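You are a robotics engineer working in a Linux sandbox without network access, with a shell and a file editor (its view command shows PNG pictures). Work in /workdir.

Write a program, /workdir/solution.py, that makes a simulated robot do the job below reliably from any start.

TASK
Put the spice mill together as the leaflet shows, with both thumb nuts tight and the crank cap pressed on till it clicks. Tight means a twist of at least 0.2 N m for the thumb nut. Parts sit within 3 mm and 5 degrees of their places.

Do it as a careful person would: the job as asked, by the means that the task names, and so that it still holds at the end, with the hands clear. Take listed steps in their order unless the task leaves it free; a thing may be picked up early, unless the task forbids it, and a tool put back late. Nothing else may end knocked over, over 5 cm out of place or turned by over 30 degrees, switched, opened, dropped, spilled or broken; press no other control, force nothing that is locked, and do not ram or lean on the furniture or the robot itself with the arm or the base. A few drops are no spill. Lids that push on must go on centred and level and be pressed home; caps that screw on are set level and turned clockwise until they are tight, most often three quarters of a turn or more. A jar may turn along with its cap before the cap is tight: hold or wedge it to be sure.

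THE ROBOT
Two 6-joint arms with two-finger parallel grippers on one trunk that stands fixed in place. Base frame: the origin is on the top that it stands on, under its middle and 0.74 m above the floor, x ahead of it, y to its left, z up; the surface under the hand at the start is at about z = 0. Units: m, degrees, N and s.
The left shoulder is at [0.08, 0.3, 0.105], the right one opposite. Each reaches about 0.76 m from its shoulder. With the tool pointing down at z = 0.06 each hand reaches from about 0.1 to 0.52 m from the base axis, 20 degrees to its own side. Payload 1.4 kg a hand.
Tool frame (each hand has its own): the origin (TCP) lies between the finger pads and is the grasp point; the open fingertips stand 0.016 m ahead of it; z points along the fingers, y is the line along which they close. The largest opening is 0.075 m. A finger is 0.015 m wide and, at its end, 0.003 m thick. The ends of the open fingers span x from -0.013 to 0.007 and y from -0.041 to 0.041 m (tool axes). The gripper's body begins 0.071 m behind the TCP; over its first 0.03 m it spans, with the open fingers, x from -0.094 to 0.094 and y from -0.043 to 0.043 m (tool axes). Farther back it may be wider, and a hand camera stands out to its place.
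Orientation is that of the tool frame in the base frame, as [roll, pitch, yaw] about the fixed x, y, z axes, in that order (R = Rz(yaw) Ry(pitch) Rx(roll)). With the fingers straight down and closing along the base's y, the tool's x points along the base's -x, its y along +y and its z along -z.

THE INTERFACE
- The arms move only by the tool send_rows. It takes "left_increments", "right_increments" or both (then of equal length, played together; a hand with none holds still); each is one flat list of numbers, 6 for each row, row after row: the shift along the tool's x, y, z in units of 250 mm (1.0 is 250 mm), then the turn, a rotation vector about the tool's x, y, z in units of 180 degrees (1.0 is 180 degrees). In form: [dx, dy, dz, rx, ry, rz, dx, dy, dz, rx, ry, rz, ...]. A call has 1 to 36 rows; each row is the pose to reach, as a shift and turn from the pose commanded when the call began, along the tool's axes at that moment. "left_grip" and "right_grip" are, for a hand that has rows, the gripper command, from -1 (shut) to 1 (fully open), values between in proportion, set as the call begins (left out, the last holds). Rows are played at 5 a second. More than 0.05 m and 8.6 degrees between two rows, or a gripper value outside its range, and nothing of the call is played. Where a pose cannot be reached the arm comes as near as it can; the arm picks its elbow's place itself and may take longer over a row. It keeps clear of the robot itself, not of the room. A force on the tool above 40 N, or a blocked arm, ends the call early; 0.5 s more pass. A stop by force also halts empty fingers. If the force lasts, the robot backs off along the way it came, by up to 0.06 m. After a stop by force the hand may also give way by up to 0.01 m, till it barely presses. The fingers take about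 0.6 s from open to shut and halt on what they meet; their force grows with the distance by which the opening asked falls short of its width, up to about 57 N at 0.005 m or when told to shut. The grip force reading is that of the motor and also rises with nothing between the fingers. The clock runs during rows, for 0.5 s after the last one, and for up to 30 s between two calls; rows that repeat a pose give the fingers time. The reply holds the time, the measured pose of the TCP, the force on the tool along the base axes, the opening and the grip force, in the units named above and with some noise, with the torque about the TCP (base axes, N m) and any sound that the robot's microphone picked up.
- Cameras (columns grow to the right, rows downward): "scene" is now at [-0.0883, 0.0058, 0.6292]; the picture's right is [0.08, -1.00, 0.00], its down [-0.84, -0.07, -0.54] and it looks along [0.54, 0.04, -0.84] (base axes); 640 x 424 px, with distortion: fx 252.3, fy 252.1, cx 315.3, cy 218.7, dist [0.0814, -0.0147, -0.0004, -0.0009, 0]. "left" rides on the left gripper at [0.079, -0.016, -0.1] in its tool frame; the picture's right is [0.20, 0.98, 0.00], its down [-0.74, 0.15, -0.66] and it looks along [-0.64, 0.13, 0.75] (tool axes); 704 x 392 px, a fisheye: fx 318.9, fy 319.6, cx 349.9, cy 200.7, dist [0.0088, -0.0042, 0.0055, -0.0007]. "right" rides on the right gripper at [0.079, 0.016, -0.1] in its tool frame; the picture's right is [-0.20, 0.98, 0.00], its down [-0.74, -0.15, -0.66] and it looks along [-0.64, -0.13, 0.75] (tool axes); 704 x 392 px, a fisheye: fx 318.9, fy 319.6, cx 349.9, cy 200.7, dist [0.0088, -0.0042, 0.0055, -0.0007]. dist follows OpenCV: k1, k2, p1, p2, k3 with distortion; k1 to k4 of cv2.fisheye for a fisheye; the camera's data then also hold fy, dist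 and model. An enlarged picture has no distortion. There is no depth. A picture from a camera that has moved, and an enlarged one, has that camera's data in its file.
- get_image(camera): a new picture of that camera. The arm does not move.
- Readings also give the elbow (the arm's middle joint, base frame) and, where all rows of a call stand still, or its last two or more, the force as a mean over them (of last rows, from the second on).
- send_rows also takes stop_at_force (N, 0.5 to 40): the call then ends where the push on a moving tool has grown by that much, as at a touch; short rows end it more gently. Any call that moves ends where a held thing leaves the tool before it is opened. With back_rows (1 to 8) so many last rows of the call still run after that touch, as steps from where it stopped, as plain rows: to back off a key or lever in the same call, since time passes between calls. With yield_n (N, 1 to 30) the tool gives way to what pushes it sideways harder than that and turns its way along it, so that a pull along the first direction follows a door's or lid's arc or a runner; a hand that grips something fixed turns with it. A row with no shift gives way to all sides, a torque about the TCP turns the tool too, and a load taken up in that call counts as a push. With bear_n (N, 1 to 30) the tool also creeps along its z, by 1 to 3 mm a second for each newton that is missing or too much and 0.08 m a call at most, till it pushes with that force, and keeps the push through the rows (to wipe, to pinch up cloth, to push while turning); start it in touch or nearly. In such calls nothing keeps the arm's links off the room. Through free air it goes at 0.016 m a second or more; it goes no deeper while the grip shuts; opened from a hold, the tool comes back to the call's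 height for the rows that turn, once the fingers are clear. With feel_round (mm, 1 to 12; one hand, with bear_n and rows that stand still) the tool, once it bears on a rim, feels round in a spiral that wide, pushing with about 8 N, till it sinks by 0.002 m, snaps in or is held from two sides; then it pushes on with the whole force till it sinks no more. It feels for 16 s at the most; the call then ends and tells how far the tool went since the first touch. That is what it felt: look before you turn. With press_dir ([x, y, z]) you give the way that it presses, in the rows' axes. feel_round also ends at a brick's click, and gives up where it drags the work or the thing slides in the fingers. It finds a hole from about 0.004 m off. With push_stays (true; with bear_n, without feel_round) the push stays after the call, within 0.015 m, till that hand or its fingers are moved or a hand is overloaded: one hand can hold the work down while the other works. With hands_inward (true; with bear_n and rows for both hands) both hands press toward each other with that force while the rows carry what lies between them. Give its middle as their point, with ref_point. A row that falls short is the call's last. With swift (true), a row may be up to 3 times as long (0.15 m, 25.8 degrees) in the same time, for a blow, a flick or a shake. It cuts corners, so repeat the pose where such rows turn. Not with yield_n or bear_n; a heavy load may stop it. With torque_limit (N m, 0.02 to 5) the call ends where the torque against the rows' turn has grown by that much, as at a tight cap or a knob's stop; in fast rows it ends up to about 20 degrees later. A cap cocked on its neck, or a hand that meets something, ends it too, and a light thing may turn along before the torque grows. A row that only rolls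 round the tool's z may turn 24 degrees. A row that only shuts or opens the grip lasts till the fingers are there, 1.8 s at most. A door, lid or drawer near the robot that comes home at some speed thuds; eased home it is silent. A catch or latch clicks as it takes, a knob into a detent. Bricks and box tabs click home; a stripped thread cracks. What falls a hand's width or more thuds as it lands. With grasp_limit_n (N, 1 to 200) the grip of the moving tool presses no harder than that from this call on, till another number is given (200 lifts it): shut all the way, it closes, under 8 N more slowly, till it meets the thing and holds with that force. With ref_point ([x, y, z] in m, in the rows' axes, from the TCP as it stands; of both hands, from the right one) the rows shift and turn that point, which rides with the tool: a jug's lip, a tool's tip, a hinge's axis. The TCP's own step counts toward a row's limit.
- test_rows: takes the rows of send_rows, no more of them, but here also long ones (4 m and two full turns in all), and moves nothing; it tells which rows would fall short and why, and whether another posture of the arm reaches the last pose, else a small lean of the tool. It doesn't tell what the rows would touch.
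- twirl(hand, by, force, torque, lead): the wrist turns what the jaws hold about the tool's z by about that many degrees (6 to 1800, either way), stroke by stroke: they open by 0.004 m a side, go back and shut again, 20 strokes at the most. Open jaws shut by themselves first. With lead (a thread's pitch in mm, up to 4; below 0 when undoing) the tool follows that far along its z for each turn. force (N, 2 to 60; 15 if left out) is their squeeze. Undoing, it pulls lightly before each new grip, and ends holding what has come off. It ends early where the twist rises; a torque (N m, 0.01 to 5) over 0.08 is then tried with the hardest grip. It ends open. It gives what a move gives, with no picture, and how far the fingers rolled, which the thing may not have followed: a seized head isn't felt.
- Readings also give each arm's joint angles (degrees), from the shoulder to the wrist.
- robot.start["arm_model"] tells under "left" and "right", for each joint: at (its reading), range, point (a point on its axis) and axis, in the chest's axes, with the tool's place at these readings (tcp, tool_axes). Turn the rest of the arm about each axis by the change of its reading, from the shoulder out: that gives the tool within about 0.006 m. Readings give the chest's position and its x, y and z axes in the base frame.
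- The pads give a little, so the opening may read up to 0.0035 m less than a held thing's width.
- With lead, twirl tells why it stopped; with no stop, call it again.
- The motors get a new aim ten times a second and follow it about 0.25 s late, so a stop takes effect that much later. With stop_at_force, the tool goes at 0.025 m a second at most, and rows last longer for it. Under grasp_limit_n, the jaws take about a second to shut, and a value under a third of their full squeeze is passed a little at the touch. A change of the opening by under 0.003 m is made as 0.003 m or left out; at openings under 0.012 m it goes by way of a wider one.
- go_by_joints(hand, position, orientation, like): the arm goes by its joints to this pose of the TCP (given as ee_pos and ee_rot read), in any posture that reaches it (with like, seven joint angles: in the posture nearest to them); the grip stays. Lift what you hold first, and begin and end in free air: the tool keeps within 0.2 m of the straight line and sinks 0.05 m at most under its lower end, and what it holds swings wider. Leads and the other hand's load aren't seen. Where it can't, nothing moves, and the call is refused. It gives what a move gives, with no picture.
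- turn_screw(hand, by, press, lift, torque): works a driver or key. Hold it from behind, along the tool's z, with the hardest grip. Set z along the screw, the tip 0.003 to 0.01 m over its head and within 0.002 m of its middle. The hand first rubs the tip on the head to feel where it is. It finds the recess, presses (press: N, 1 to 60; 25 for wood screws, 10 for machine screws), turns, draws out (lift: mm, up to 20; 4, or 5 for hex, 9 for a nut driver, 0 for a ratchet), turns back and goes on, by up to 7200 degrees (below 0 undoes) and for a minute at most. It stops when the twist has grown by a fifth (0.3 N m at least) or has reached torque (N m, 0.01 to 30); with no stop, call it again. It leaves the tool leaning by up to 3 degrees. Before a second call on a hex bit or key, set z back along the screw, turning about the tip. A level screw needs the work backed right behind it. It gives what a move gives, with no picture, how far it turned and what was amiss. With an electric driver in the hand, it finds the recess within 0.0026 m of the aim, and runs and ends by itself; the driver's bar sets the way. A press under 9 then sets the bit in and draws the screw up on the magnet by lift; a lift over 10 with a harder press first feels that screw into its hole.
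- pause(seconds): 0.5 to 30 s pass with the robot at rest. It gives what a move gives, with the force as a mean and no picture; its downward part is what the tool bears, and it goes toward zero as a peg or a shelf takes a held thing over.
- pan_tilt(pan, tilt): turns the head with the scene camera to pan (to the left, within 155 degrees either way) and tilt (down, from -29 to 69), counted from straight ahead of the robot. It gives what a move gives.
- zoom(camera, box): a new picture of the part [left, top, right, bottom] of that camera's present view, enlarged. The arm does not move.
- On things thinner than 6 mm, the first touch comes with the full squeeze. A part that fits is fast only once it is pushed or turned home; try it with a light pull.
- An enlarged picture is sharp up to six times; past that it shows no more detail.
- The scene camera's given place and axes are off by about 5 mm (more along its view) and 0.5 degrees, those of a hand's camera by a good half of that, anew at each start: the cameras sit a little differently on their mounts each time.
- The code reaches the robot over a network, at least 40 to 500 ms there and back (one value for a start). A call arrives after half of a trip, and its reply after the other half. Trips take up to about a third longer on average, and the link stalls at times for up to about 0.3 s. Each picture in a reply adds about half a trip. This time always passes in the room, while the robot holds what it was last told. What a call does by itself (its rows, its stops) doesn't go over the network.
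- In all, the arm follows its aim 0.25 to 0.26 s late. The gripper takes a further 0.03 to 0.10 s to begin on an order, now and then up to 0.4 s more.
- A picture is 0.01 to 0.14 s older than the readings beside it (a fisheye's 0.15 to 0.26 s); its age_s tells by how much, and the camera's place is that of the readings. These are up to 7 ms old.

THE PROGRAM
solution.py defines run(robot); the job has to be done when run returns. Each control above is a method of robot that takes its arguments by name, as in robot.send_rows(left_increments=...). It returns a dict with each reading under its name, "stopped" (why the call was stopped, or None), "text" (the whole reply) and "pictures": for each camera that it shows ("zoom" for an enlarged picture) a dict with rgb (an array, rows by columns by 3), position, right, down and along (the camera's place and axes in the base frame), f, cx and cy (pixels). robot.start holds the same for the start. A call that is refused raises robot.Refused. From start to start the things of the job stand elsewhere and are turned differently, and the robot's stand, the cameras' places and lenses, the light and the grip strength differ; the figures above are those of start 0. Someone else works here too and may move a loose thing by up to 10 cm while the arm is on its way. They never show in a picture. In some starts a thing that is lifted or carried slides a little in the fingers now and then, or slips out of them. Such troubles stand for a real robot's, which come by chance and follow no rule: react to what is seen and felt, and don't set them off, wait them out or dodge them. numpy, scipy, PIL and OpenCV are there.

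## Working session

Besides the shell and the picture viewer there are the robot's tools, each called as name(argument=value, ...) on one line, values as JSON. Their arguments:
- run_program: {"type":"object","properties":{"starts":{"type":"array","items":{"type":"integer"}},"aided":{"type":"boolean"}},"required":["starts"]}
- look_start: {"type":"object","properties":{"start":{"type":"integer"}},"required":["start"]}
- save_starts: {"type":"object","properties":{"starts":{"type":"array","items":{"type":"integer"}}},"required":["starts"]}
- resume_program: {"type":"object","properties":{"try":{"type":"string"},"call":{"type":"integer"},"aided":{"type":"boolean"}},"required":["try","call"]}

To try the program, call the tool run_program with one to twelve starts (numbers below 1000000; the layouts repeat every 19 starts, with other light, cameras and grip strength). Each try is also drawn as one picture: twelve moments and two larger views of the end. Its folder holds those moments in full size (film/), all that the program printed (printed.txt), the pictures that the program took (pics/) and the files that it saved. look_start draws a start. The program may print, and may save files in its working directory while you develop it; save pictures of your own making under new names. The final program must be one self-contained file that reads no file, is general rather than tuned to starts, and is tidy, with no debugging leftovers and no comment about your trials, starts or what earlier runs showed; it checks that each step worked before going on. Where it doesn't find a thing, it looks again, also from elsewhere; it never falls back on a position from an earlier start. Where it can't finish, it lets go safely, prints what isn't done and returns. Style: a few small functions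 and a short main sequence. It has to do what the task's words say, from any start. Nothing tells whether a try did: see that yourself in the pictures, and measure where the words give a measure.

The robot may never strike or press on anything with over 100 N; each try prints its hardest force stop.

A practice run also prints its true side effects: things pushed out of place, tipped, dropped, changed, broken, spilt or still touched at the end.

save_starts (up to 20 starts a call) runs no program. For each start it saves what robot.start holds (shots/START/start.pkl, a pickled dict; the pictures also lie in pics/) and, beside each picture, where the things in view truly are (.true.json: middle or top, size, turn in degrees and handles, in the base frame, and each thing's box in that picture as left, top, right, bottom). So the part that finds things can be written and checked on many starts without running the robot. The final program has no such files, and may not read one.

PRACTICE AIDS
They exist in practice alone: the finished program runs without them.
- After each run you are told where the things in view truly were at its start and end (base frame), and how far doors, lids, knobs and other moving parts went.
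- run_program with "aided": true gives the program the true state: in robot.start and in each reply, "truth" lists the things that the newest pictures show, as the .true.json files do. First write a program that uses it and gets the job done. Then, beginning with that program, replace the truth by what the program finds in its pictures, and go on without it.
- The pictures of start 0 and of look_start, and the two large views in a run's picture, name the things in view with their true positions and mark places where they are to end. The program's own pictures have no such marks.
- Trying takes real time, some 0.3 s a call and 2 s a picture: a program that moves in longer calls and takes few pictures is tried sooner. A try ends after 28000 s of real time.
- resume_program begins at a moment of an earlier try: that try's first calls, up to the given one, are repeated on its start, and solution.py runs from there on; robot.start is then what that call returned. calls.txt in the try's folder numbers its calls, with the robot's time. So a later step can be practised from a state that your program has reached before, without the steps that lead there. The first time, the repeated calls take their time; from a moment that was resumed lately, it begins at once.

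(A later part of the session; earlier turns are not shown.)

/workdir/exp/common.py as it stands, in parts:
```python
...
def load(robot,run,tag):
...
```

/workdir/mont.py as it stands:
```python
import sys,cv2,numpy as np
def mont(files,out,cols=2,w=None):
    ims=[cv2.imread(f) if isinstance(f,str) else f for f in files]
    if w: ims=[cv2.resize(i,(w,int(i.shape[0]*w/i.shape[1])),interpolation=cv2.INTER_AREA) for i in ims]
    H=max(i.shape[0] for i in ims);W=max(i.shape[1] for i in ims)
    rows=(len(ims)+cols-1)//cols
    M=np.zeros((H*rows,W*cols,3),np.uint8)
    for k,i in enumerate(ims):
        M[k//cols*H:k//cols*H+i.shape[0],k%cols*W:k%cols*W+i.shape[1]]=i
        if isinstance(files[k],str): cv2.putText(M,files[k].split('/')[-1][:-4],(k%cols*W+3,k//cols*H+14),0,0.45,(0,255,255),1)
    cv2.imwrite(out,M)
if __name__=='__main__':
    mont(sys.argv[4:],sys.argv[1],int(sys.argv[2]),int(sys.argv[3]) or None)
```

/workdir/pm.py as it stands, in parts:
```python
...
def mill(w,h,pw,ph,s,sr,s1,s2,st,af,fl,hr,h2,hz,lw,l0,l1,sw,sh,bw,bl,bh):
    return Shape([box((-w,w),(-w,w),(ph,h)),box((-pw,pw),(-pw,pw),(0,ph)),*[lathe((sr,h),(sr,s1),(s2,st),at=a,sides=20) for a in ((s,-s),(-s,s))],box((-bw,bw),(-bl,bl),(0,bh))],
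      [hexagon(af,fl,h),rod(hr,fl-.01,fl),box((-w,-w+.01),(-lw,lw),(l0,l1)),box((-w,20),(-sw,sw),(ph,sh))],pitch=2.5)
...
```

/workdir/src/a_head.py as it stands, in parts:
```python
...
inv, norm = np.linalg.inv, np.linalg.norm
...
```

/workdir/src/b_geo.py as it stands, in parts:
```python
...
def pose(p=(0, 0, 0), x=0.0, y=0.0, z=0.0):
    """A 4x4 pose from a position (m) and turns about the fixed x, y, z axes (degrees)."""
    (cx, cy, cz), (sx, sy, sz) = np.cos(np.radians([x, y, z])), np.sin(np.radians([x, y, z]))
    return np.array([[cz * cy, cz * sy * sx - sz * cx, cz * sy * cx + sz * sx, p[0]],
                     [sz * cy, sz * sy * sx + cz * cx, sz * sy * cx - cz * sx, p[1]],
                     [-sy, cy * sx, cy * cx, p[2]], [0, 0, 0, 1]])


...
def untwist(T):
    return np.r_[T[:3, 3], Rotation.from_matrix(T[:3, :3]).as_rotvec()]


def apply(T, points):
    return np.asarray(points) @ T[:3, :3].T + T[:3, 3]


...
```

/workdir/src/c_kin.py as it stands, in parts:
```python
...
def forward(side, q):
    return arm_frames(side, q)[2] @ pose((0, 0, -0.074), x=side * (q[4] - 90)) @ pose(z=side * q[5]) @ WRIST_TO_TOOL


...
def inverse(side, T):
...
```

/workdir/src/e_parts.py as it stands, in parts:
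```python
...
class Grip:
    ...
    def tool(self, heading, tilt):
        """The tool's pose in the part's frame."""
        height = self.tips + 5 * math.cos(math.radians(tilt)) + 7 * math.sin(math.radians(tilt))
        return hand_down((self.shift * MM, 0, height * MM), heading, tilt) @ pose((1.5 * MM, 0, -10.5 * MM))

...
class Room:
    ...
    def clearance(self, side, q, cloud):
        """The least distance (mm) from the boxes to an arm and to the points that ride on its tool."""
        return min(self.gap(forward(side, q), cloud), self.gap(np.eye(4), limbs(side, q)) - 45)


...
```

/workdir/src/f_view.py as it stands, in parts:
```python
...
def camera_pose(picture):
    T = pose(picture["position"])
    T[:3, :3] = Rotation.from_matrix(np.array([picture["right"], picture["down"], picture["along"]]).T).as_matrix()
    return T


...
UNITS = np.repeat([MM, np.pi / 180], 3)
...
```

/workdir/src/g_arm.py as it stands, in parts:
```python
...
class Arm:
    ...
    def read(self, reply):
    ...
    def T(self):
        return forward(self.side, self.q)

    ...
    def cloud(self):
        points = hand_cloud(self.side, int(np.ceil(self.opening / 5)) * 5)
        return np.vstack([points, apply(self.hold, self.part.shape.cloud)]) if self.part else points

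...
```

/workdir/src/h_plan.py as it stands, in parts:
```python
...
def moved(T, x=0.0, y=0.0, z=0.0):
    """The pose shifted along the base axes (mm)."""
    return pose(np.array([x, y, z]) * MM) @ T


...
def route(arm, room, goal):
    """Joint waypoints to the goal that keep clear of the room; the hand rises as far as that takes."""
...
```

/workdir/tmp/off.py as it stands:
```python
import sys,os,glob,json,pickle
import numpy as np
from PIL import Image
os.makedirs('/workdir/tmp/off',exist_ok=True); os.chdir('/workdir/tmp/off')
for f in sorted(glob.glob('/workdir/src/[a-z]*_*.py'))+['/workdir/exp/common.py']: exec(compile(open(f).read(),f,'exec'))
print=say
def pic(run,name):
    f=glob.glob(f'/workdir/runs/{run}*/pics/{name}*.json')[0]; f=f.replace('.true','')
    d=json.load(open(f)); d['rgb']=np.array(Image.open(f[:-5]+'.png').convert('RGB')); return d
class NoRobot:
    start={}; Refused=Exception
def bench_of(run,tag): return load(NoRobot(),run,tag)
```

run_program(starts=[0,4,6,10,17,1,5,7], aided=true)

```text
start 0: the program ran to its end; ended at 811 s after 433 calls; force stops 1, the hardest at 41 N; side effects: none; picture: runs/047_start0/film.png
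truly, at the start (base frame, m): mill drawer middle [0.131, 0.158, 0.02], turned -140.0 degrees; burr spindle middle [0.38, 0.508, 0.063], turned -83.0 degrees; brass hopper middle [0.539, -0.054, 0.032], turned 16.0 degrees; mill crank middle [0.138, 0.031, 0.016], turned -44.0 degrees; thumb nut middle [0.251, 0.034, 0.009], turned -29.0 degrees; thumb nut middle [0.133, -0.16, 0.009], turned -130.0 degrees; crank cap middle [0.415, 0.32, 0.009], turned -14.0 degrees; leaflet middle [0.581, 0.453, 0.133], turned -103.0 degrees; spindle block middle [0.38, 0.508, 0.008], turned -83.0 degrees
truly, at the end (base frame, m): mill drawer middle [0.351, -0.031, 0.02], turned -107.0 degrees; ring burr middle [0.183, 0.41, 0.013], turned 13.0 degrees; burr spindle middle [0.38, 0.508, 0.063], turned -83.0 degrees; brass hopper middle [0.539, -0.054, 0.032], turned 16.0 degrees; mill crank middle [0.138, 0.031, 0.016], turned -44.0 degrees; thumb nut middle [0.251, 0.034, 0.009], turned -29.0 degrees; thumb nut middle [0.133, -0.16, 0.009], turned -130.0 degrees; crank cap middle [0.415, 0.32, 0.009], turned -14.0 degrees; leaflet middle [0.581, 0.453, 0.133], turned -103.0 degrees; spindle block middle [0.38, 0.508, 0.008], turned -83.0 degrees
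265 the drawer does not go in
394 the left arm was stopped (stopped in row 7 (left hand): the force on the tool passed its limit at 41 N (the readings are from after the stop); the com
425 the drawer is not where it was
432 the drawer is not where it was
['drawer', 'ring burr', 'spindle', 'hopper', 'thumb nut', 'thumb nut', 'crank', 'crank cap']

start 4: the program ran to its end; ended at 265 s after 128 calls; force stops 0; side effects: none; picture: runs/047_start4/film.png
truly, at the start (base frame, m): mill drawer middle [0.196, 0.217, 0.02], turned -65.0 degrees; ring burr middle [0.447, 0.143, 0.013], turned 158.0 degrees; burr spindle middle [0.33, 0.256, 0.063], turned -126.0 degrees; brass hopper middle [0.431, -0.231, 0.032], turned -36.0 degrees; mill crank middle [0.103, -0.04, 0.016], turned -81.0 degrees; thumb nut middle [0.461, 0.038, 0.009], turned 178.0 degrees; thumb nut middle [0.229, -0.282, 0.009], turned -41.0 degrees; crank cap middle [0.471, 0.28, 0.009], turned 76.0 degrees; spindle block middle [0.33, 0.256, 0.008], turned -126.0 degrees; leaflet middle [0.629, 0.18, 0.133], turned -90.0 degrees
truly, at the end (base frame, m): mill drawer middle [0.183, 0.032, 0.02], turned -145.0 degrees; ring burr middle [0.447, 0.143, 0.013], turned 158.0 degrees; burr spindle middle [0.33, 0.256, 0.063], turned -126.0 degrees; brass hopper middle [0.431, -0.231, 0.032], turned -36.0 degrees; mill crank middle [0.47, -0.127, 0.016], turned -122.0 degrees; thumb nut middle [0.461, 0.038, 0.009], turned 178.0 degrees; thumb nut middle [0.229, -0.282, 0.009], turned -41.0 degrees; crank cap middle [0.471, 0.28, 0.009], turned 76.0 degrees; spindle block middle [0.33, 0.256, 0.008], turned -126.0 degrees
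95 the right arm was stopped (stopped in row 5 (right hand): the held thing left the tool; the commanded pose is now the measured one)
109 the drawer is not where it was
118 the drawer is not where it was
127 the drawer is not where it was
['drawer', 'ring burr', 'spindle', 'hopper', 'thumb nut', 'thumb nut', 'crank', 'crank cap']

start 6: the program ran to its end; ended at 1882 s after 1242 calls; force stops 0; side effects: none; picture: runs/047_start6/film.png
truly, at the start (base frame, m): mill drawer middle [0.306, -0.135, 0.02], turned 172.0 degrees; ring burr middle [0.189, 0.176, 0.013], turned -114.0 degrees; burr spindle middle [0.346, 0.315, 0.063], turned -105.0 degrees; brass hopper middle [0.284, -0.32, 0.032], turned -45.0 degrees; mill crank middle [0.53, -0.105, 0.016], turned -91.0 degrees; thumb nut middle [0.417, -0.101, 0.009], turned 31.0 degrees; thumb nut middle [0.335, 0.177, 0.009], turned -155.0 degrees; crank cap middle [0.454, 0.097, 0.009], turned 57.0 degrees; spindle block middle [0.346, 0.315, 0.008], turned -105.0 degrees; leaflet middle [0.603, 0.244, 0.133], turned -94.0 degrees
truly, at the end (base frame, m): mill drawer middle [0.29, 0.031, 0.029], turned -90.0 degrees; ring burr middle [0.325, 0.031, 0.073], turned 30.0 degrees; burr spindle middle [0.325, 0.029, 0.107], turned -152.0 degrees; brass hopper middle [0.325, 0.029, 0.106], turned -45.0 degrees; mill crank middle [0.323, -0.008, 0.157], turned -92.0 degrees; thumb nut middle [0.274, 0.081, 0.086], turned -7.0 degrees; thumb nut middle [0.376, -0.021, 0.086], turned 149.0 degrees; crank cap middle [0.325, 0.028, 0.163], turned 41.0 degrees; spindle block middle [0.345, 0.315, 0.008], turned -105.0 degrees
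56 the drawer is not where it was
124 the ring burr is not where it was
[]

start 10: the program ran to its end; ended at 429 s after 165 calls; force stops 0; side effects: none; picture: runs/047_start10/film.png
truly, at the start (base frame, m): mill drawer middle [0.199, 0.334, 0.02], turned 164.0 degrees; ring burr middle [0.392, 0.195, 0.013], turned 88.0 degrees; burr spindle middle [0.222, 0.183, 0.063], turned -101.0 degrees; brass hopper middle [0.325, -0.164, 0.032], turned 97.0 degrees; mill crank middle [0.421, -0.029, 0.016], turned 20.0 degrees; thumb nut middle [0.04, -0.129, 0.009], turned 129.0 degrees; thumb nut middle [0.317, 0.153, 0.009], turned 171.0 degrees; crank cap middle [0.161, -0.024, 0.009], turned -63.0 degrees; leaflet middle [0.549, 0.296, 0.133], turned -86.0 degrees; spindle block middle [0.222, 0.183, 0.008], turned -101.0 degrees
truly, at the end (base frame, m): mill drawer middle [0.186, -0.154, 0.02], turned 60.0 degrees; ring burr middle [0.392, 0.195, 0.013], turned 88.0 degrees; burr spindle middle [0.222, 0.183, 0.063], turned -101.0 degrees; brass hopper middle [0.325, -0.164, 0.032], turned 97.0 degrees; mill crank middle [0.421, -0.029, 0.016], turned 20.0 degrees; thumb nut middle [0.04, -0.129, 0.009], turned 129.0 degrees; thumb nut middle [0.317, 0.153, 0.009], turned 171.0 degrees; crank cap middle [0.307, 0.239, 0.009], turned 87.0 degrees; leaflet middle [0.549, 0.296, 0.133], turned -86.0 degrees; spindle block middle [0.222, 0.183, 0.008], turned -101.0 degrees
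67 the drawer is not where it was
89 the drawer sits askew in the fingers
123 the drawer sits askew in the fingers
156 the drawer sits askew in the fingers
['drawer', 'ring burr', 'spindle', 'hopper', 'thumb nut', 'thumb nut', 'crank', 'crank cap']

start 17: the program ran to its end; ended at 1434 s after 771 calls; force stops 0; side effects: none; picture: runs/047_start17/film.png
truly, at the start (base frame, m): mill drawer middle [0.213, 0.361, 0.02], turned -49.0 degrees; ring burr middle [0.162, 0.498, 0.013], turned -9.0 degrees; burr spindle middle [0.373, 0.367, 0.063], turned -98.0 degrees; brass hopper middle [0.188, -0.06, 0.032], turned 159.0 degrees; mill crank middle [0.153, 0.105, 0.016], turned -40.0 degrees; thumb nut middle [0.196, 0.183, 0.009], turned 143.0 degrees; thumb nut middle [0.532, 0.195, 0.009], turned -154.0 degrees; crank cap middle [0.437, 0.157, 0.009], turned -8.0 degrees; spindle block middle [0.373, 0.367, 0.008], turned -98.0 degrees; leaflet middle [0.58, 0.464, 0.133], turned -84.0 degrees
truly, at the end (base frame, m): mill drawer middle [0.29, 0.179, 0.029], turned -90.0 degrees; ring burr middle [0.325, 0.18, 0.073], turned -90.0 degrees; burr spindle middle [0.324, 0.18, 0.107], turned -152.0 degrees; brass hopper middle [0.324, 0.18, 0.106], turned -45.0 degrees; mill crank middle [0.324, 0.143, 0.156], turned -92.0 degrees; thumb nut middle [0.274, 0.231, 0.086], turned -138.0 degrees; crank cap middle [0.437, 0.157, 0.009], turned -8.0 degrees; spindle block middle [0.372, 0.366, 0.008], turned -98.0 degrees
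325 the left arm was stopped (stopped in row 9 (left hand): the held thing left the tool; the commanded pose is now the measured one)
704 the crank cap is not where it was
728 the crank cap is not to be found
748 the crank cap is not to be found
769 the crank cap is not to be found
['crank cap']

start 1: the program ran to its end; ended at 1221 s after 757 calls; force stops 0; side effects: none; picture: runs/047_start1/film.png
truly, at the start (base frame, m): mill drawer middle [0.176, -0.065, 0.02], turned -177.0 degrees; ring burr middle [0.395, 0.071, 0.013], turned -12.0 degrees; burr spindle middle [0.254, 0.168, 0.063], turned -123.0 degrees; brass hopper middle [0.548, -0.31, 0.032], turned 50.0 degrees; mill crank middle [0.327, -0.386, 0.016], turned -93.0 degrees; thumb nut middle [0.464, 0.012, 0.009], turned 167.0 degrees; thumb nut middle [0.36, -0.204, 0.009], turned 98.0 degrees; crank cap middle [0.119, 0.124, 0.009], turned -164.0 degrees; spindle block middle [0.254, 0.168, 0.008], turned -123.0 degrees; leaflet middle [0.623, 0.175, 0.133], turned -90.0 degrees; wooden key middle [0.315, 0.711, 0.006], turned -87.0 degrees
truly, at the end (base frame, m): mill drawer middle [0.29, -0.071, 0.029], turned -90.0 degrees; ring burr middle [0.325, -0.07, 0.073], turned -30.0 degrees; burr spindle middle [0.324, -0.07, 0.107], turned -150.0 degrees; brass hopper middle [0.324, -0.07, 0.106], turned 135.0 degrees; mill crank middle [0.324, -0.107, 0.157], turned -90.0 degrees; thumb nut middle [0.376, -0.121, 0.086], turned 180.0 degrees; thumb nut middle [0.274, -0.019, 0.086], turned 61.0 degrees; crank cap middle [0.324, -0.071, 0.163], turned 180.0 degrees
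215 the hopper is not where it was
[]

start 5: the program ran to its end; ended at 1509 s after 984 calls; force stops 0; side effects: none; picture: runs/047_start5/film.png
truly, at the start (base frame, m): mill drawer middle [0.265, 0.249, 0.02], turned 51.0 degrees; ring burr middle [0.394, 0.219, 0.013], turned 26.0 degrees; burr spindle middle [0.404, 0.353, 0.063], turned -81.0 degrees; brass hopper middle [0.508, -0.064, 0.032], turned 172.0 degrees; mill crank middle [0.32, -0.206, 0.016], turned 107.0 degrees; thumb nut middle [0.422, -0.216, 0.009], turned 41.0 degrees; thumb nut middle [0.145, 0.078, 0.009], turned -143.0 degrees; crank cap middle [0.252, 0.363, 0.009], turned -148.0 degrees; spindle block middle [0.404, 0.353, 0.008], turned -81.0 degrees; leaflet middle [0.617, 0.261, 0.133], turned -91.0 degrees
truly, at the end (base frame, m): mill drawer middle [0.289, 0.03, 0.029], turned -90.0 degrees; ring burr middle [0.325, 0.03, 0.073], turned -30.0 degrees; burr spindle middle [0.325, 0.029, 0.107], turned -145.0 degrees; brass hopper middle [0.324, 0.029, 0.106], turned 135.0 degrees; mill crank middle [0.327, -0.007, 0.157], turned -86.0 degrees; thumb nut middle [0.376, -0.021, 0.086], turned 49.0 degrees; thumb nut middle [0.274, 0.081, 0.086], turned -143.0 degrees; crank cap middle [0.325, 0.029, 0.163], turned 50.0 degrees; spindle block middle [0.403, 0.353, 0.008], turned -81.0 degrees; leaflet middle [0.617, 0.261, 0.133], turned -91.0 degrees
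121 the drawer is not on its seat
133 the drawer is not on its seat
248 the right arm was stopped (stopped in row 7 (right hand): the held thing left the tool; the commanded pose is now the measured one)
371 the thumb nut is not in the fingers
921 the crank cap is not in the fingers
[]

start 7: the program ran to its end; ended at 1199 s after 752 calls; force stops 0; side effects: none; picture: runs/047_start7/film.png
truly, at the start (base frame, m): mill drawer middle [0.358, 0.517, 0.02], turned -60.0 degrees; ring burr middle [0.424, 0.311, 0.013], turned 3.0 degrees; burr spindle middle [0.595, 0.216, 0.063], turned -119.0 degrees; brass hopper middle [0.358, 0.011, 0.032], turned 51.0 degrees; mill crank middle [0.241, 0.039, 0.016], turned -106.0 degrees; thumb nut middle [0.287, -0.119, 0.009], turned -146.0 degrees; thumb nut middle [0.063, 0.111, 0.009], turned 93.0 degrees; crank cap middle [0.554, 0.488, 0.009], turned 4.0 degrees; spindle block middle [0.595, 0.216, 0.008], turned -119.0 degrees; leaflet middle [0.715, 0.115, 0.133], turned -135.0 degrees
truly, at the end (base frame, m): mill drawer middle [0.333, 0.206, 0.029], turned -135.0 degrees; ring burr middle [0.357, 0.181, 0.073], turned -15.0 degrees; burr spindle middle [0.356, 0.181, 0.107], turned -76.0 degrees; brass hopper middle [0.356, 0.181, 0.106], turned 90.0 degrees; mill crank middle [0.33, 0.155, 0.157], turned -136.0 degrees; thumb nut middle [0.357, 0.108, 0.086], turned -136.0 degrees; thumb nut middle [0.357, 0.252, 0.086], turned 155.0 degrees; crank cap middle [0.356, 0.18, 0.163], turned 3.0 degrees
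50 the drawer is not where it was
93 the drawer is not on its seat
672 the crank is not on its seat
[]
```

```bash
cd /workdir; cat > tmp/v.sh <<'EOF'
#!/bin/bash
# v.sh run from-pattern n
f=$(ls -d /workdir/runs/$1*|head -1)/log.txt
sed -n "/CHECKPOINT $2 /,/CHECKPOINT [0-9]* /p" $f | grep -v "^  check\|BIAS" | sed 's/  */ /g; s/\[ /[/g; s/ \]/]/g' | cut -c1-${4:-130} | grep -v "${5:-XXXX}" | head -${3:-60}
EOF
chmod +x tmp/v.sh; tmp/v.sh 047_start4 wake 60; echo ======; tmp/v.sh 047_start10 wake 60
```

```text
CHECKPOINT wake 48 t 73.1
relay 5.5 right crank 70 0 [0.48 -0.09] -120
 spot crank 0.82 [-3.21 -0.49 3.1 -0.11 0.33 0.28] #26
 spot crank 0.79 [0.03 1.57 -0.23 0.09 -0.07 0.13] #27
 hold crank 19.8 54.1N 0.80 [-2.28 0.13 -0.26 -0.05 -0.37 0.26] [-33.94 17.18 11.73] #28
 hold crank 19.8 53.8N 0.80 [-0.09 -0.01 0.04 0.05 0.07 -0.04] [-34. 17.19 11.82] #29
plan drawer -7.4 left0 0 180
relay 9.0 left drawer 91.6 0 [0.14 0.03] -60
 spot drawer 0.77 [-3.14 1.3 -1.07 -0.09 0.22 2.31] #30
 spot drawer 0.72 [-1.48 0.69 0.15 -0.02 -0.18 0.05] #31
 hold drawer 2.9 54.4N 0.78 [0.89 -0.12 12.58 -3.73 0.77 -1.63] [-0.53 -54.44 31.46] #32
 hold drawer 2.9 53.9N 0.79 [-0.36 0.26 -0.14 0.3 0.4 0.15] [-0.53 -54.34 31.04] #33
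plan drawer 9.0 right0 0 180
 spot drawer 0.81 [0.68 1.78 2.25 0.1 0.58 0.17] #34
 spot drawer 0.78 [-0.1 1.82 0.2 0.42 0.26 -0.16] #35
 hold drawer 64.2 53.8N 0.75 [-1.37 0.08 -1.09 0.13 -0.39 -0.34] [32.56 0.11 5.08] #36
route margin -11.295528709888458
 STOP 95 stopped in row 5 (right hand): the held thing left the tool; the commanded pose is now the measured one
Mishap: the right arm was stopped (stopped in row 5 (right hand): the held thing left the tool; the commanded pose is now the meas
 patch [0.16 0.03] 1574 drawer #37
plan drawer 6.9 right0 0 180
 spot drawer 0.81 [0.79 1.25 2.56 0.34 -0.35 0.24] #38
 spot drawer 0.23 [-2.27 0.5 -0.13 0.01 0.04 -0.32] #39
Mishap: the drawer is not where it was.
 patch [0.18 0.02] 1677 drawer #40
plan drawer 6.7 right0 0 180
 spot drawer 0.80 [0.51 1.25 2.37 0.63 -0.04 0.3] #41
 spot drawer 0.32 [-0.77 2.97 1.04 0.98 -0.5 0.11] #42
Mishap: the drawer is not where it was.
 patch [0.18 0.02] 1691 drawer #43
plan drawer 6.6 right0 0 180
 spot drawer 0.78 [0.06 0.6 2.38 0.09 0.64 0.26] #44
 spot drawer 0.29 [-1.37 3.01 2.85 -0.8 -0.4 1.56] #45
Mishap: the drawer is not where it was.
Not fitted: drawer, ring burr, spindle, hopper, thumb nut, thumb nut, crank, crank cap.
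TRUTH mill drawer [-132.55 54.52 20.] -145.0 0 [0.0, 0.039]
TRUTH ring burr [133.77 159.81 13.] 158.0 0 [0.0, 0.026]
TRUTH burr spindle [19.23 275.3 63.] -126.0 0 [0.008, 0.118]
TRUTH brass hopper [109.73 -213.76 32.] -36.0 0 [0.0, 0.063]
TRUTH mill crank [150.96 -110.62 16.] -122.0 0 [0.0, 0.033]
TRUTH thumb nut [145.51 54.53 9.] 178.0 0 [0.0, 0.018]
TRUTH thumb nut [-93.33 -260.4 9.] -41.0 0 [0.0, 0.018]
TRUTH crank cap [160.72 296.26 9.] 76.0 0 [0.0, 0.018]
======
CHECKPOINT wake 47 t 89.9
relay 6.1 left crank cap 0 0 [0.31 0.24] 150
 spot crank cap 0.85 [2.32 -3.36 3.21 0.14 0.46 0.55] #25
 spot crank cap 0.74 [-1.87 -0.33 -0.11 0.39 0.23 -0.16] #26
 hold crank cap 16.7 57.1N 0.88 [-0.87 -0.1 -0.1 -0.78 -0.16 0.09] [-1.79 0.01 7.77] #27
 hold crank cap 16.7 57.2N 0.89 [-0.13 -0.05 0.16 -0.29 0.1 0.06] [-1.91 0. 7.93] #28
plan drawer -0.8 left39 0 180
relay 0.5 left drawer 0 0 [0.15 -0.15] 0
 spot drawer 0.17 [6.35 -24.34 0.12 0.12 -0.09 1.12] #29
Mishap: the drawer is not where it was.
 patch [0.28 0.29] 1881 drawer #30
plan drawer -1.2 left39 0 180
relay 0.5 left drawer 0 0 [0.15 -0.15] 0
 spot drawer 0.71 [-7.98 1.3 -3.6 0.19 1.2 0.01] #31
 spot drawer 0.65 [0.96 -1.01 0.15 0.11 -0.45 -0.08] #32
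 hold drawer 56.2 57.2N 0.61 [-0.61 -0.09 -0.23 0.11 -0.17 0.27] [-4.8 -0.15 4.07] #33
route margin -12.584679445368597
 hold drawer 56.2 56.8N 0.50 [-0.05 0.13 -0.11 -0.08 -0.12 -0.04] [-4.86 -0.01 3.96] #34
 sight 0.92 [-1.67 2.45 -2.89 0.16 0.13 -0.14] #35
 align [11.67 -3.35 0.94 -0.33 1.07 -0.26]
 sight 0.93 [-0.02 2.39 -2.96 0.29 -0.33 -0.02] #36
 align [-1.37 0.94 -0.19 -0.41 0.32 0.06]
 sight 0.91 [-0.11 2.7 -3.38 0.4 -0.33 0.19] #37
 align [-1.01 0.18 0.11 -0.28 0.21 -0.84]
 hold drawer 56.2 56.5N 0.38 [-0.73 0.14 0.31 -0.11 0.28 -0.19] [-5.57 0.16 4.29] #38
Mishap: the drawer sits askew in the fingers.
route margin -11.125657787493296
 hold drawer 56.2 57.0N 0.62 [0.03 -0.13 0.18 0.18 0.16 0.11] [-4.82 -0.16 4.15] #39
plan drawer -0.4 right39 0 180
relay 0.5 right drawer 0 8 [0.22 -0.17] 150
 spot drawer 0.75 [-2.96 1.67 -1.7 -0.38 0.27 0.52] #40
 spot drawer 0.71 [0.53 1.41 0.3 0.18 0.02 0.04] #41
 hold drawer 56.2 57.4N 0.66 [-0.59 -0.09 -0.1 0.1 0.11 -0.22] [-5.76 -0.1 4.04] #42
route margin -12.1864914894104
 hold drawer 56.2 57.1N 0.60 [-0.1 -0.09 -0.01 0.29 -0.19 0.2] [-5.87 -0.22 4.02] #43
 sight 0.92 [-3.39 -1.48 -1.25 0.63 0.24 0.05] #44
 align [11.58 6.69 -2.01 -0.24 0.97 0.75]
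 sight 0.83 [-2.2 -3.19 -0.4 -0. -0.35 -0.06] #45
 align [-3.73 3.26 -1.57 0.39 0.52 -0.08]
 sight 0.84 [-2.12 -2.91 -0.02 0.13 -0.08 -0.14] #46
 align [-1.29 2.03 -0.32 0.07 -0.54 -0.39]
 sight 0.83 [-1.41 -3.29 -0.21 -0.1 -0.26 -0.12] #47
 align [-2.52 2.05 -1.01 0.35 -0.06 -0.63]
 hold drawer 56.2 56.7N 0.45 [-0.08 0.01 -0.04 -0.05 0.06 0.09] [-5.94 -0.22 3.98] #48
Mishap: the drawer sits askew in the fingers.
route margin -12.391173839569092
 hold drawer 56.2 56.7N 0.68 [0.1 -0.03 -0.14 -0.36 0.09 -0.17] [-5.76 -0.22 3.89] #49
plan drawer -5.0 right39 0 180
relay -3.6 right drawer 0 0 [0.15 -0.15] 0
 spot drawer 0.75 [1. -0.74 -2.36 0.15 0.67 -0.14] #50
 spot drawer 0.71 [1.37 -0.72 -0.09 -0.21 -0.3 0.05] #51
 hold drawer 56.2 57.2N 0.69 [0.61 -0.26 -0.81 -0.2 -0.01 0.2] [-4.53 -0.26 3.56] #52
route margin -12.175926566123962
 hold drawer 56.2 57.2N 0.61 [-0.31 0.06 0.35 0.35 -0.31 0.12] [-4.87 -0.23 3.88] #53
 sight 0.92 [-3.65 -2.15 -1.31 0.11 0.02 0.14] #54
 align [10.14 8.1 -1.06 0.63 1.08 0.58]
 sight 0.87 [-2.66 -2.99 -0.44 0.16 0.1 -0.04] #55
 align [-2.82 2.99 0.88 0.07 -0.43 0.19]
 sight 0.86 [-1.9 -3. -0.27 0.15 0.09 -0.21] #56
 align [-2.46 1.49 0.51 0.1 -0.23 -0.54]
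```

```bash
cd /workdir && rm -f tmp/a.png; A=runs/047_start4; B=runs/047_start10; python3 mont.py tmp/a.png 4 380 $A/d032_hold.jpg $A/d036_hold.jpg $A/d038_spot.jpg $A/d039_spot.jpg $B/d033_hold.jpg $B/d034_hold.jpg $B/d038_hold.jpg $B/d048_hold.jpg; sed -n 90,97p $A/calls.txt | cut -c1-200
```

```text
90 193.0 s send_rows
91 194.3 s send_rows
92 196.1 s send_rows
93 198.5 s send_rows
94 198.6 s zoom
95 201.8 s send_rows
96 202.9 s send_rows
97 204.5 s send_rows
```

View /workdir/tmp/a.png

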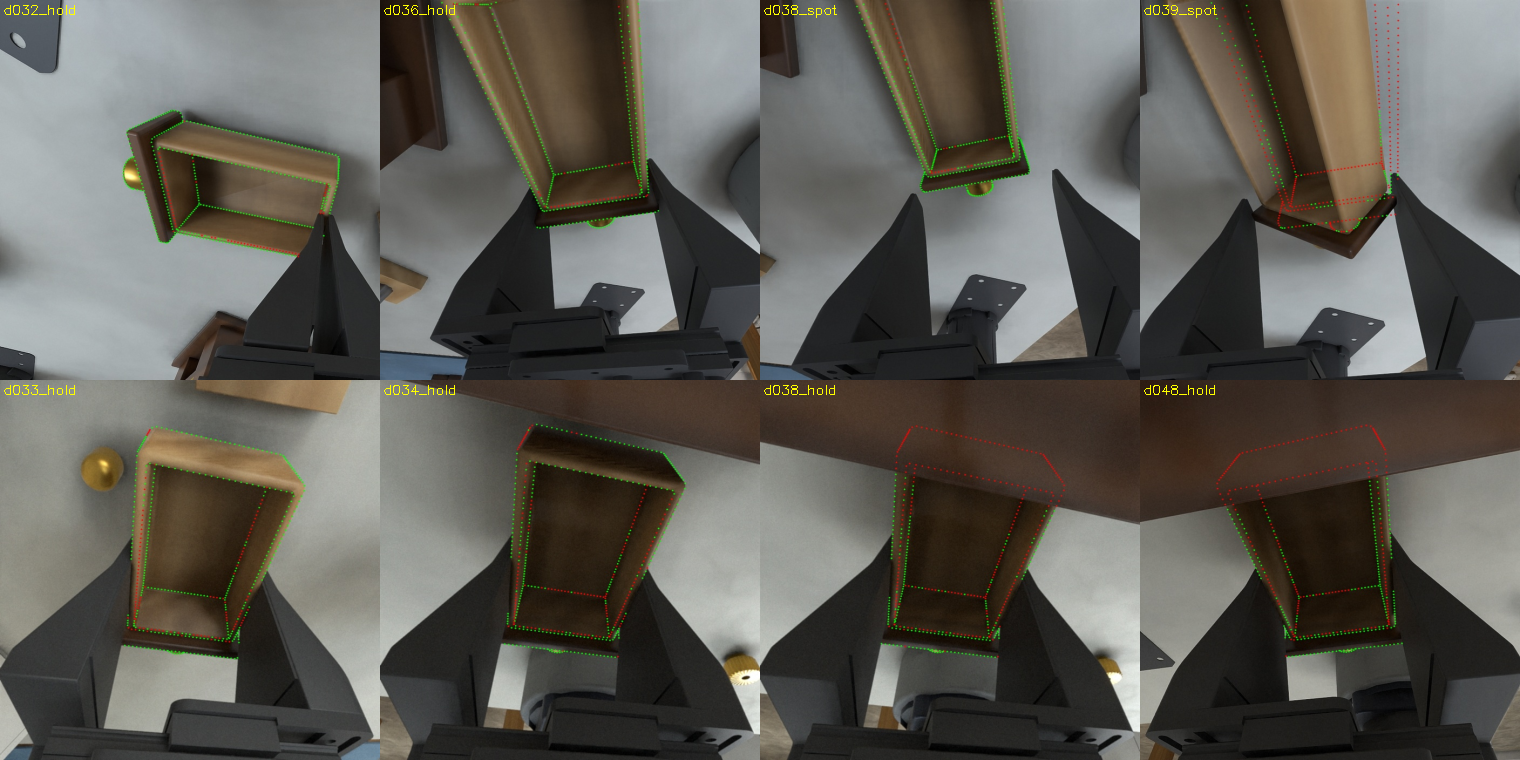

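```bash
cd /workdir && cat > tmp/t3.py <<'EOF'
exec(open('/workdir/tmp/off.py').read())
b=bench_of('047_start4','wake'); a=b.arms[1]
fs=sorted(glob.glob('/workdir/runs/047_start4/pics/*zoom.json')); fs=[f for f in fs if int(f.split('/')[-1][:3])>80]
last=None
for f in fs:
    d=json.load(open(f)); T=camera_pose(d)@inv(a.given_mount)
    if T[2,3]>.3: continue
    q=inverse(-1,T)+a.usual_offset; T=forward(-1,q)
    print(f[-13:-10],T[:3,3]*1000,q,'' if last is None else untwist(inv(last)@T)/UNITS); last=T
EOF
python3 tmp/t3.py; grep -n "follow right - " runs/047_start4/lag.txt | tail -4 | cut -c1-250
```

```text
085 [225.74 182.99  61.64] [ 68.47  66.97  14.13  99.38  96.03 111.91] 
087 [226.2  193.88  31.1 ] [ 68.77  70.6   14.13  95.61  96.01 109.32] [10.2   7.27 29.91 -0.14  0.08 -2.88]
095 [222.41 189.73  44.1 ] [ 69.08  69.05  14.13  97.23  96.25 109.24] [ -1.13  -5.24 -13.1   -0.05  -0.24  -0.39]
098 [180.06 -73.34  76.59] [  65.     -9.66  124.15   67.92   90.93 -166.42] [-140.22 -227.58  -24.51    6.45    0.68   88.2 ]
106 [139.62  24.32  67.69] [ 80.91  22.07  91.22  66.96  89.85 -39.24] [ 51.41 -92.67   4.62   2.77  -0.22 111.27]
108 [140.86  27.7   38.19] [ 80.68  23.94  95.36  60.6   89.63 -39.17] [-2.36 -2.91 29.49  0.05 -0.41  0.3 ]
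114 [142.46  28.88  50.95] [ 80.41  23.4   93.1   63.28  89.42 -39.85] [ -0.3   -1.92 -12.77  -0.09  -0.22  -0.41]
126 [122.34  60.73  67.62] [ 84.31  29.17  80.81  70.1   89.4  -39.49] [-37.81   1.41 -16.31  -0.23   0.25  -3.53]
128 [140.07  63.33  44.29] [ 83.03  29.53  85.8   63.05  92.44 -40.13] [  7.83 -16.39  23.15   3.42   0.67   0.66]
136 [138.81  43.66  69.07] [ 82.67  24.36  87.64  67.95  90.08 -50.76] [ 15.94  10.53 -25.26  -2.77  -0.57 -10.3 ]
138 [152.5   53.21  50.8 ] [ 81.52  24.48  91.65  60.44  91.66 -51.89] [  2.46 -16.48  18.3    3.63  -0.84   0.06]
146 [148.03  48.64  69.45] [ 81.01  26.45  84.51  69.06  89.98 -47.63] [ -0.02   5.16 -19.02  -3.71   0.96   4.74]
148 [158.22  59.65  51.88] [ 80.28  27.    87.61  62.31  91.17 -48.06] [ -2.23 -14.84  17.56   3.09  -1.17   0.32]
```

```bash
cd /workdir && tmp/v.sh 047_start0 wake 400 120 "sight" | awk '/align/{n++; if(n>3) next} !/align/{n=0} {print}' | head -150
```

```text
CHECKPOINT wake 47 t 77.4
plan drawer -17.0 right0 0 180
relay 0.4 right drawer 91.6 0 [0.3 -0.06] 0
 spot drawer 0.74 [1.09 -0.9 -1.69 -0.09 0.66 0.68] #25
 spot drawer 0.73 [-1.86 1.72 1.39 0.44 -0.2 0.06] #26
 hold drawer 3.3 56.9N 0.73 [-0.11 -0.34 0.11 -0.44 0.13 0.29] [-2.27 55.25 14.96] #27
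route margin -9.077864602208138
 hold drawer 3.3 57.2N 0.79 [0.23 0.19 -0.32 0.14 -0.3 0.18] [-2.3 55.39 14.77] #28
plan drawer -0.6 left0 8 0
relay 0.3 left drawer 0 8 [0.3 -0.06] 0
 spot drawer 0.69 [6.04 2.92 1.17 0.08 0.13 -0.06] #29
 spot drawer 0.64 [-1.19 -1.55 -0.03 -0.07 0.08 -0.22] #30
 hold drawer 64.0 57.3N 0.65 [0.2 0.59 -0.08 -0.1 -0.14 0.34] [-38.37 0.18 10.59] #31
route margin -14.478388046949306
 hold drawer 64.0 56.6N 0.51 [1.02 0.26 1.77 -2.35 -14.03 -1.58] [-38.75 1.75 2.71] #32
 align [5.13 -9.54 -22.81 -3.52 15.57 -1.86]
 align [1.86 2.95 -0.65 0.5 0.49 0.14]
 align [-0.17 0.4 -0.55 0.36 0.5 -0.4]
 hold drawer 64.0 56.7N 0.67 [0.84 -0.22 -0.99 1.89 -4.33 2.33] [-38.05 -0.09 -1.18] #36
 align [-1.04 4.55 -15.08 2.72 4.83 1.44]
 advance 12.4 [-17.16 0.25 4.06 0.02 0.44 -0.68] [-7.4 0.8 6.6]
 shake [-7.37 -1. 1.24 -0.17 -1.91 -0.78] [-2. 0.2 -2.2]
 advance 0.3 [-11.8 0.13 6.46 0.13 2.44 0.05] [-8.7 -1.5 4.1]
 shake [-9.78 -1.01 5.84 -0.17 1.85 0.28] [-6.9 1.7 -1.2]
 hold drawer 64.0 56.4N 0.66 [-0.05 -0.02 0.02 0.06 0.25 -0.02] [-38.1 -0.09 -1.] #38
 align [3.24 1.17 3.19 0.08 1.35 -0.02]
 align [1.63 -0.04 -0.9 0.68 2.13 -0.38]
 align [-1.73 -0.05 0.24 0.04 1.01 -0.53]
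 hold drawer 64.0 56.6N 0.65 [0.02 0. -0.02 -0.03 -0.01 0.01] [-38.09 -0.1 -1.03] #42
 align [-1.95 -1.41 -5.76 -0.11 0.99 -0.65]
 advance 12.1 [-12.19 0.68 2.61 0.04 -0.18 0.1] [-5.9 -0.2 1.3]
 advance 5.2 [-10.96 1.27 4.62 0.15 0.9 -0.44] [-7.1 0.1 4.4]
 shake [-8.69 0.58 4.43 -0.08 0.26 -0.38] [-5.2 -0.2 -0.6]
 advance 1.7 [-10.06 1.83 1.57 0.54 1.29 -0.15] [-8.3 -1.1 0.]
 shake [-7.93 -0.46 0.85 0.14 0.81 0.31] [-9.2 0.9 -2.2]
 hold drawer 64.0 56.9N 0.64 [-0.01 -0.01 0. 0.01 0.11 -0.04] [-38.1 -0.08 -0.95] #44
 align [3.13 3.69 3.53 0.3 1.43 0.23]
 align [-0.01 -0.98 -0.17 0.65 1.95 -0.38]
 align [0.81 1.1 -0.38 1.14 1.79 0.13]
 hold drawer 64.0 56.9N 0.66 [0.02 -0.01 0. -0.06 0. -0.01] [-38.08 -0.08 -0.95] #49
 align [0.98 1.13 -5.75 1.11 1.63 0.01]
 advance 13.5 [-15.44 1.1 2.59 -0.06 0.06 -0.1] [-5.3 1.6 1.5]
 advance 8.5 [-12.01 -0.13 2.71 -0.11 0.25 -0.09] [-7.7 0.7 2.1]
 shake [-7.45 -1.82 1.73 -0.39 -0.89 -0.05] [-4. 0.5 -0.6]
 advance 0.4 [-11.01 2.27 4.83 0.52 2.13 0.41] [-7.5 -1.6 1.6]
 shake [-8.54 -0.28 4.05 0.01 1.56 0.89] [-8.7 0.3 -1.1]
 hold drawer 64.0 57.4N 0.64 [-0.05 -0. 0.04 -0. 0.07 0.] [-38.13 -0.08 -0.86] #51
 align [1.93 -2.68 3.76 -0.23 1.78 -0.22]
 align [-0.19 3.73 0.92 0.78 0.6 0.47]
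 align [0.49 -2.62 1.11 -0.27 0.48 -0.17]
 hold drawer 64.0 57.2N 0.64 [0.06 0.02 -0.07 -0.06 -0.03 -0.] [-38.07 -0.06 -0.95] #56
 align [-1.08 -2.42 -5.85 -0.32 0.96 -0.51]
 advance 11.7 [-11.95 1.03 2.56 -0. 0.12 -0.01] [-4.7 0. 1.6]
 advance 5.0 [-11.22 1.92 3.69 0.21 0.9 -0.67] [-7.6 1.6 3.9]
 shake [-9.18 2.12 3.12 0.3 0.24 -0.77] [-6. 0.7 -0.2]
 advance 2.2 [-10.21 1.12 1.77 0.33 1.5 -0.41] [-8. -0.8 1.6]
 shake [-8.1 -0.71 1.26 0.01 0.92 0.12] [-6.6 0.5 0.]
 hold drawer 64.0 56.2N 0.65 [-0.04 -0.02 0.04 0.06 0.09 -0.01] [-38.11 -0.07 -0.85] #58
 align [3.79 2.81 1.25 0.33 1.52 0.17]
 align [0.9 0.46 -0.79 0.79 1.85 0.34]
 align [1.67 0.09 0.52 0.52 1.49 0.81]
 hold drawer 64.0 57.1N 0.65 [0.02 0.02 -0.03 -0.04 0.04 -0.01] [-38.09 -0.04 -0.85] #63
 align [0.78 -1.6 -4.89 0.59 1.52 0.19]
 advance 14.8 [-22.23 1.99 3.18 0.31 1.22 -0.18] [-8.1 -1.1 2.5]
 shake [-21.86 1.7 3.15 0.2 1.08 -0.15] [-7.9 1.3 -1.9]
 advance 14.9 [-21.94 1.43 0.53 0.23 1.22 -0.06] [-6.7 -2.3 -0.7]
 shake [-20.61 0.23 0.32 -0.04 0.88 -0.04] [-11.6 1.4 -0.9]
 hold drawer 64.0 56.6N 0.66 [-0.01 -0.01 0.06 -0.01 -0.28 -0.] [-38.09 -0.05 -0.98] #65
 align [3.28 3.45 5.26 0.19 1.9 0.1]
 align [-1.19 -1.55 1.5 -0.07 0.37 0.14]
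 align [-0.27 1.72 0.28 0.75 0.19 0.18]
 hold drawer 64.0 56.7N 0.65 [-0.02 -0.02 -0.02 0.07 0.1 0.] [-38.12 -0.06 -0.93] #70
 align [0.24 2.77 -5.86 0.57 0.39 0.42]
 advance 11.4 [-13.69 0.69 1.46 -0.07 0.16 0.09] [-6. 0.1 2.3]
 advance 6.7 [-11.38 1.1 2.52 0.16 0.84 0.13] [-8.6 -1.6 3.7]
 shake [-7.57 -0.88 1.55 -0.38 -0.09 0.26] [-4.6 -2.3 1.1]
 advance 0.5 [-10.04 2.16 3.37 0.57 1.93 0.49] [-8.1 -2.1 1.7]
 shake [-8.11 0.13 2.85 0.08 1.45 0.77] [-9.3 0.9 -0.5]
Mishap: the drawer does not go in.
route margin -17.20417719334364
 hold drawer 64.0 56.4N 0.73 [-0.09 -0.04 0.11 -0.19 0.08 -0.01] [-38.21 -0.1 -0.77] #72
plan drawer -4.9 left0 8 0
relay -3.4 left drawer 0 0 [0.3 -0.06] 0
 spot drawer 0.74 [-1.86 -0.78 1.8 -0.94 0.49 -0.22] #73
 spot drawer 0.69 [0.58 -0.03 0.32 -0.24 -0.13 0.38] #74
 hold drawer 64.0 56.6N 0.70 [1.04 0.62 0.4 -0.09 0.25 0.42] [-37.46 0.09 10.18] #75
route margin -15.229940801031091
 hold drawer 64.0 56.8N 0.51 [0.35 0.31 2.88 -0.46 -16.43 -0.87] [-38.46 1.02 2.04] #76
 align [6.5 -3.02 -24.4 -0.97 17.97 -0.06]
 align [-1.37 0.21 -0.25 0.6 0.39 0.1]
 hold drawer 64.0 56.8N 0.64 [1.37 -0.29 -1.6 0.15 -5.87 1.38] [-37.11 -0.19 -3.5] #79
 align [-2.66 2.51 -18.03 1.12 6.26 1.26]
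 advance 14.2 [-20.93 1.76 10.2 0.69 1.42 -0.36] [-7.6 -3.2 26.3]
 shake [-13.85 -0.55 8.97 0.06 -0.63 -0.52] [-5.9 3.4 5.]
 advance 6.8 [-17.28 2.53 7.93 0.51 3.71 -0.83] [-7.4 1.2 9.1]
 shake [-14.85 0.83 6.98 0.15 3.06 -0.91] [-7.8 2.6 4.2]
 hold drawer 64.0 56.8N 0.64 [0.02 -0. -0.02 -0.04 0.01 -0.02] [-37.09 -0.19 -3.52] #81
 align [-5.74 2.66 -3.7 -0.02 5.23 1.25]
 align [-4.53 -2.04 -2.98 -1.18 -0.4 0.06]
 align [-1.51 2.62 -2.72 -0.42 -1.52 -0.06]
 hold drawer 64.0 56.8N 0.64 [-0.05 -0. -0. 0.09 0.22 -0.02] [-37.15 -0.17 -3.37] #86
 align [-1.14 1.01 -8.39 -0.6 -1.19 -0.09]
 advance 12.0 [-18.86 0.02 7.88 0.52 0.76 -0.03] [-7.6 -5.2 33.7]
 shake [-15.75 -1.81 9.93 0.06 -0.03 0.03] [-10.1 2.4 17.5]
 advance 8.7 [-17.56 2.65 7.25 0.3 3.54 -1.07] [-9.3 5.4 14.6]
 shake [-16. 2.15 6.7 0.06 3.23 -1.28] [-7.7 4.2 14.7]
 hold drawer 64.0 56.8N 0.65 [0.04 0.01 0. -0.04 -0.2 -0.03] [-37.1 -0.15 -3.5] #88
 align [-6.52 2.52 -2.82 -0.24 4.69 0.24]
 align [-2.86 1.74 -2.05 -0.68 0.3 0.33]
 align [-0.5 2.15 -2.45 -0.72 -0.92 -0.25]
 hold drawer 64.0 56.9N 0.64 [-0.04 -0. 0.02 -0.01 0.13 0.01] [-37.14 -0.16 -3.38] #93
 align [3.26 0.57 -4.21 -0.62 -0.8 -0.1]
 STOP 394 stopped in row 7 (left hand): the force on the tool passed its limit at 41 N (the readings are from after the 
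Mishap: the left arm was stopped (stopped in row 7 (left hand): the force on the tool passed its limit at 41 N (the read
route margin -26.46937005593271
 hold drawer 64.0 56.7N 0.20 [-5.03 -0.04 -3.1 0.21 1.65 -0.39] [-42.26 0.06 -5.42] #95
plan drawer -9.8 left0 8 0
relay -4.8 right drawer 91.6 0 [0.3 -0.06] 0
 spot drawer 0.62 [2.18 -8.75 0.36 -0.67 -0.5 -4.15] #96
 spot drawer 0.64 [-0.33 -4. -2.83 0.17 0.36 0.1] #97
 hold drawer 3.0 57.2N 0.74 [0.14 -0.45 2.26 -0.12 0.72 0.4] [-1.67 55.09 17.89] #98
 hold drawer 3.0 57.1N 0.78 [0.28 0.37 -0.16 0.26 -0.2 0.35] [-1.8 55.36 17.97] #99
plan drawer -5.8 left39 32 0
relay -4.8 left drawer 0 8 [0.3 -0.06] 0
 spot drawer 0.30 [7.15 -21.9 27.54 -0.23 -0.56 1.2] #100
Mishap: the drawer is not where it was.
 patch [0.37 -0.05] 1690 drawer #101
plan drawer -5.8 left39 32 0
relay -4.8 left drawer 0 8 [0.3 -0.06] 0
 spot drawer 0.27 [8.46 -22.51 13.43 -0.14 0.43 -0.24] #102
route margin -1.256730583146961
Mishap: the drawer is not where it was.
Not fitted: drawer, ring burr, spindle, hopper, thumb nut, thumb nut, crank, crank cap.
TRUTH mill drawer [22.98 -203.42 20.] -107.0 0 [0.0, 0.039]
TRUTH ring burr [-159.64 231.73 13.] 13.0 0 [0.0, 0.026]
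TRUTH burr spindle [33.98 336.25 63.] -83.0 0 [0.008, 0.118]
TRUTH brass hopper [211.65 -220.14 32.] 16.0 0 [0.0, 0.063]
TRUTH mill crank [-191.97 -148.56 16.] -44.0 0 [0.0, 0.033]
TRUTH thumb nut [-79.13 -141.79 9.] -29.0 0 [0.0, 0.018]
TRUTH thumb nut [-190.59 -339.62 9.] -130.0 0 [0.0, 0.018]
TRUTH crank cap [75.24 149.52 9.] -14.0 0 [0.0, 0.018]
```

```bash
cd /workdir && cat > tmp/t4.py <<'EOF'
exec(open('/workdir/tmp/off.py').read())
b=bench_of('047_start0','wake'); a=b.arms[0]; d=b.drawer
d.T=pose((0.3,-0.06,0)); tool=d.grips[0].tool(0,8)
a.part,a.hold,a.opening=d,inv(tool),64
a.offset=a.usual_offset; a.slack=np.zeros(6)
a.reading=forward(1,inverse(1,moved(d.T@tool,z=25))-a.offset)
seat=b.mill.T@d.seat; goal=seat@pose((-0.056,0,0.01))@tool
room=b.room(a); w=route(a,room,inverse(1,goal)); print(a.q,w,sep='\n')
pts=[a.q,*w]
for p,q in zip(pts,pts[1:]):
    for x in np.linspace(p,q,7):
        T=inv(b.mill.T)@forward(1,x)@a.hold
        print(apply(T,(0.093,0,0))*1000,apply(T,(-0.02,0,0.02))*1000,round(room.clearance(x,a.cloud()),1))
    print()
EOF
python3 tmp/t4.py; grep -n "travel left drawer" runs/047_start0/lag.txt | head -3 | cut -c1-250
```

```text
route margin -15.56502554110358
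[54.43 38.65 68.87 67.81 96.5  54.16]
[[ 54.43  38.65  68.87  67.81  96.5   54.16]
 [ 46.03 -38.13 120.31  57.06  95.56  43.84]
 [ 46.03 -23.13 140.31  57.06  95.56  43.84]]
[  65.93 -231.     25.  ] [ -47.01 -234.77   45.  ] 25.0
[  65.93 -231.     25.  ] [ -47.01 -234.77   45.  ] 25.0
[  65.93 -231.     25.  ] [ -47.01 -234.77   45.  ] 25.0
[  65.93 -231.     25.  ] [ -47.01 -234.77   45.  ] 25.0
[  65.93 -231.     25.  ] [ -47.01 -234.77   45.  ] 25.0
[  65.93 -231.     25.  ] [ -47.01 -234.77   45.  ] 25.0
[  65.93 -231.     25.  ] [ -47.01 -234.77   45.  ] 25.0

[  65.93 -231.     25.  ] [ -47.01 -234.77   45.  ] 25.0
[  60.66 -207.72   81.65] [ -53.35 -209.56   94.63] 41.7
[  49.28 -178.85  129.62] [ -65.36 -179.4   134.89] 52.0
[  32.99 -146.62  167.73] [ -81.73 -146.55  164.7 ] 56.0
[  13.29 -113.24  195.38] [-100.86 -113.26  183.59] 52.6
[ -8.1  -80.78 212.59] [-120.94  -81.57  191.72] 41.9
[-29.34 -51.06 220.  ] [-140.04  -53.29  189.85] 24.4

[-29.34 -51.06 220.  ] [-140.04  -53.29  189.85] 24.4
[-31.12 -49.33 182.71] [-143.73  -49.71  160.64] 28.3
[-35.87 -44.73 146.43] [-149.79  -43.83  132.66] 32.0
[-43.49 -37.34 111.59] [-158.11  -35.77  106.27] 27.9
[-53.83 -27.31  78.6 ] [-168.53  -25.66   81.78] 0.3
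[-66.73 -14.8   47.85] [-180.89  -13.68   59.5 ] -1.2
[-82.    0.   19.7] [-195.     0.    39.7] -1.4
```

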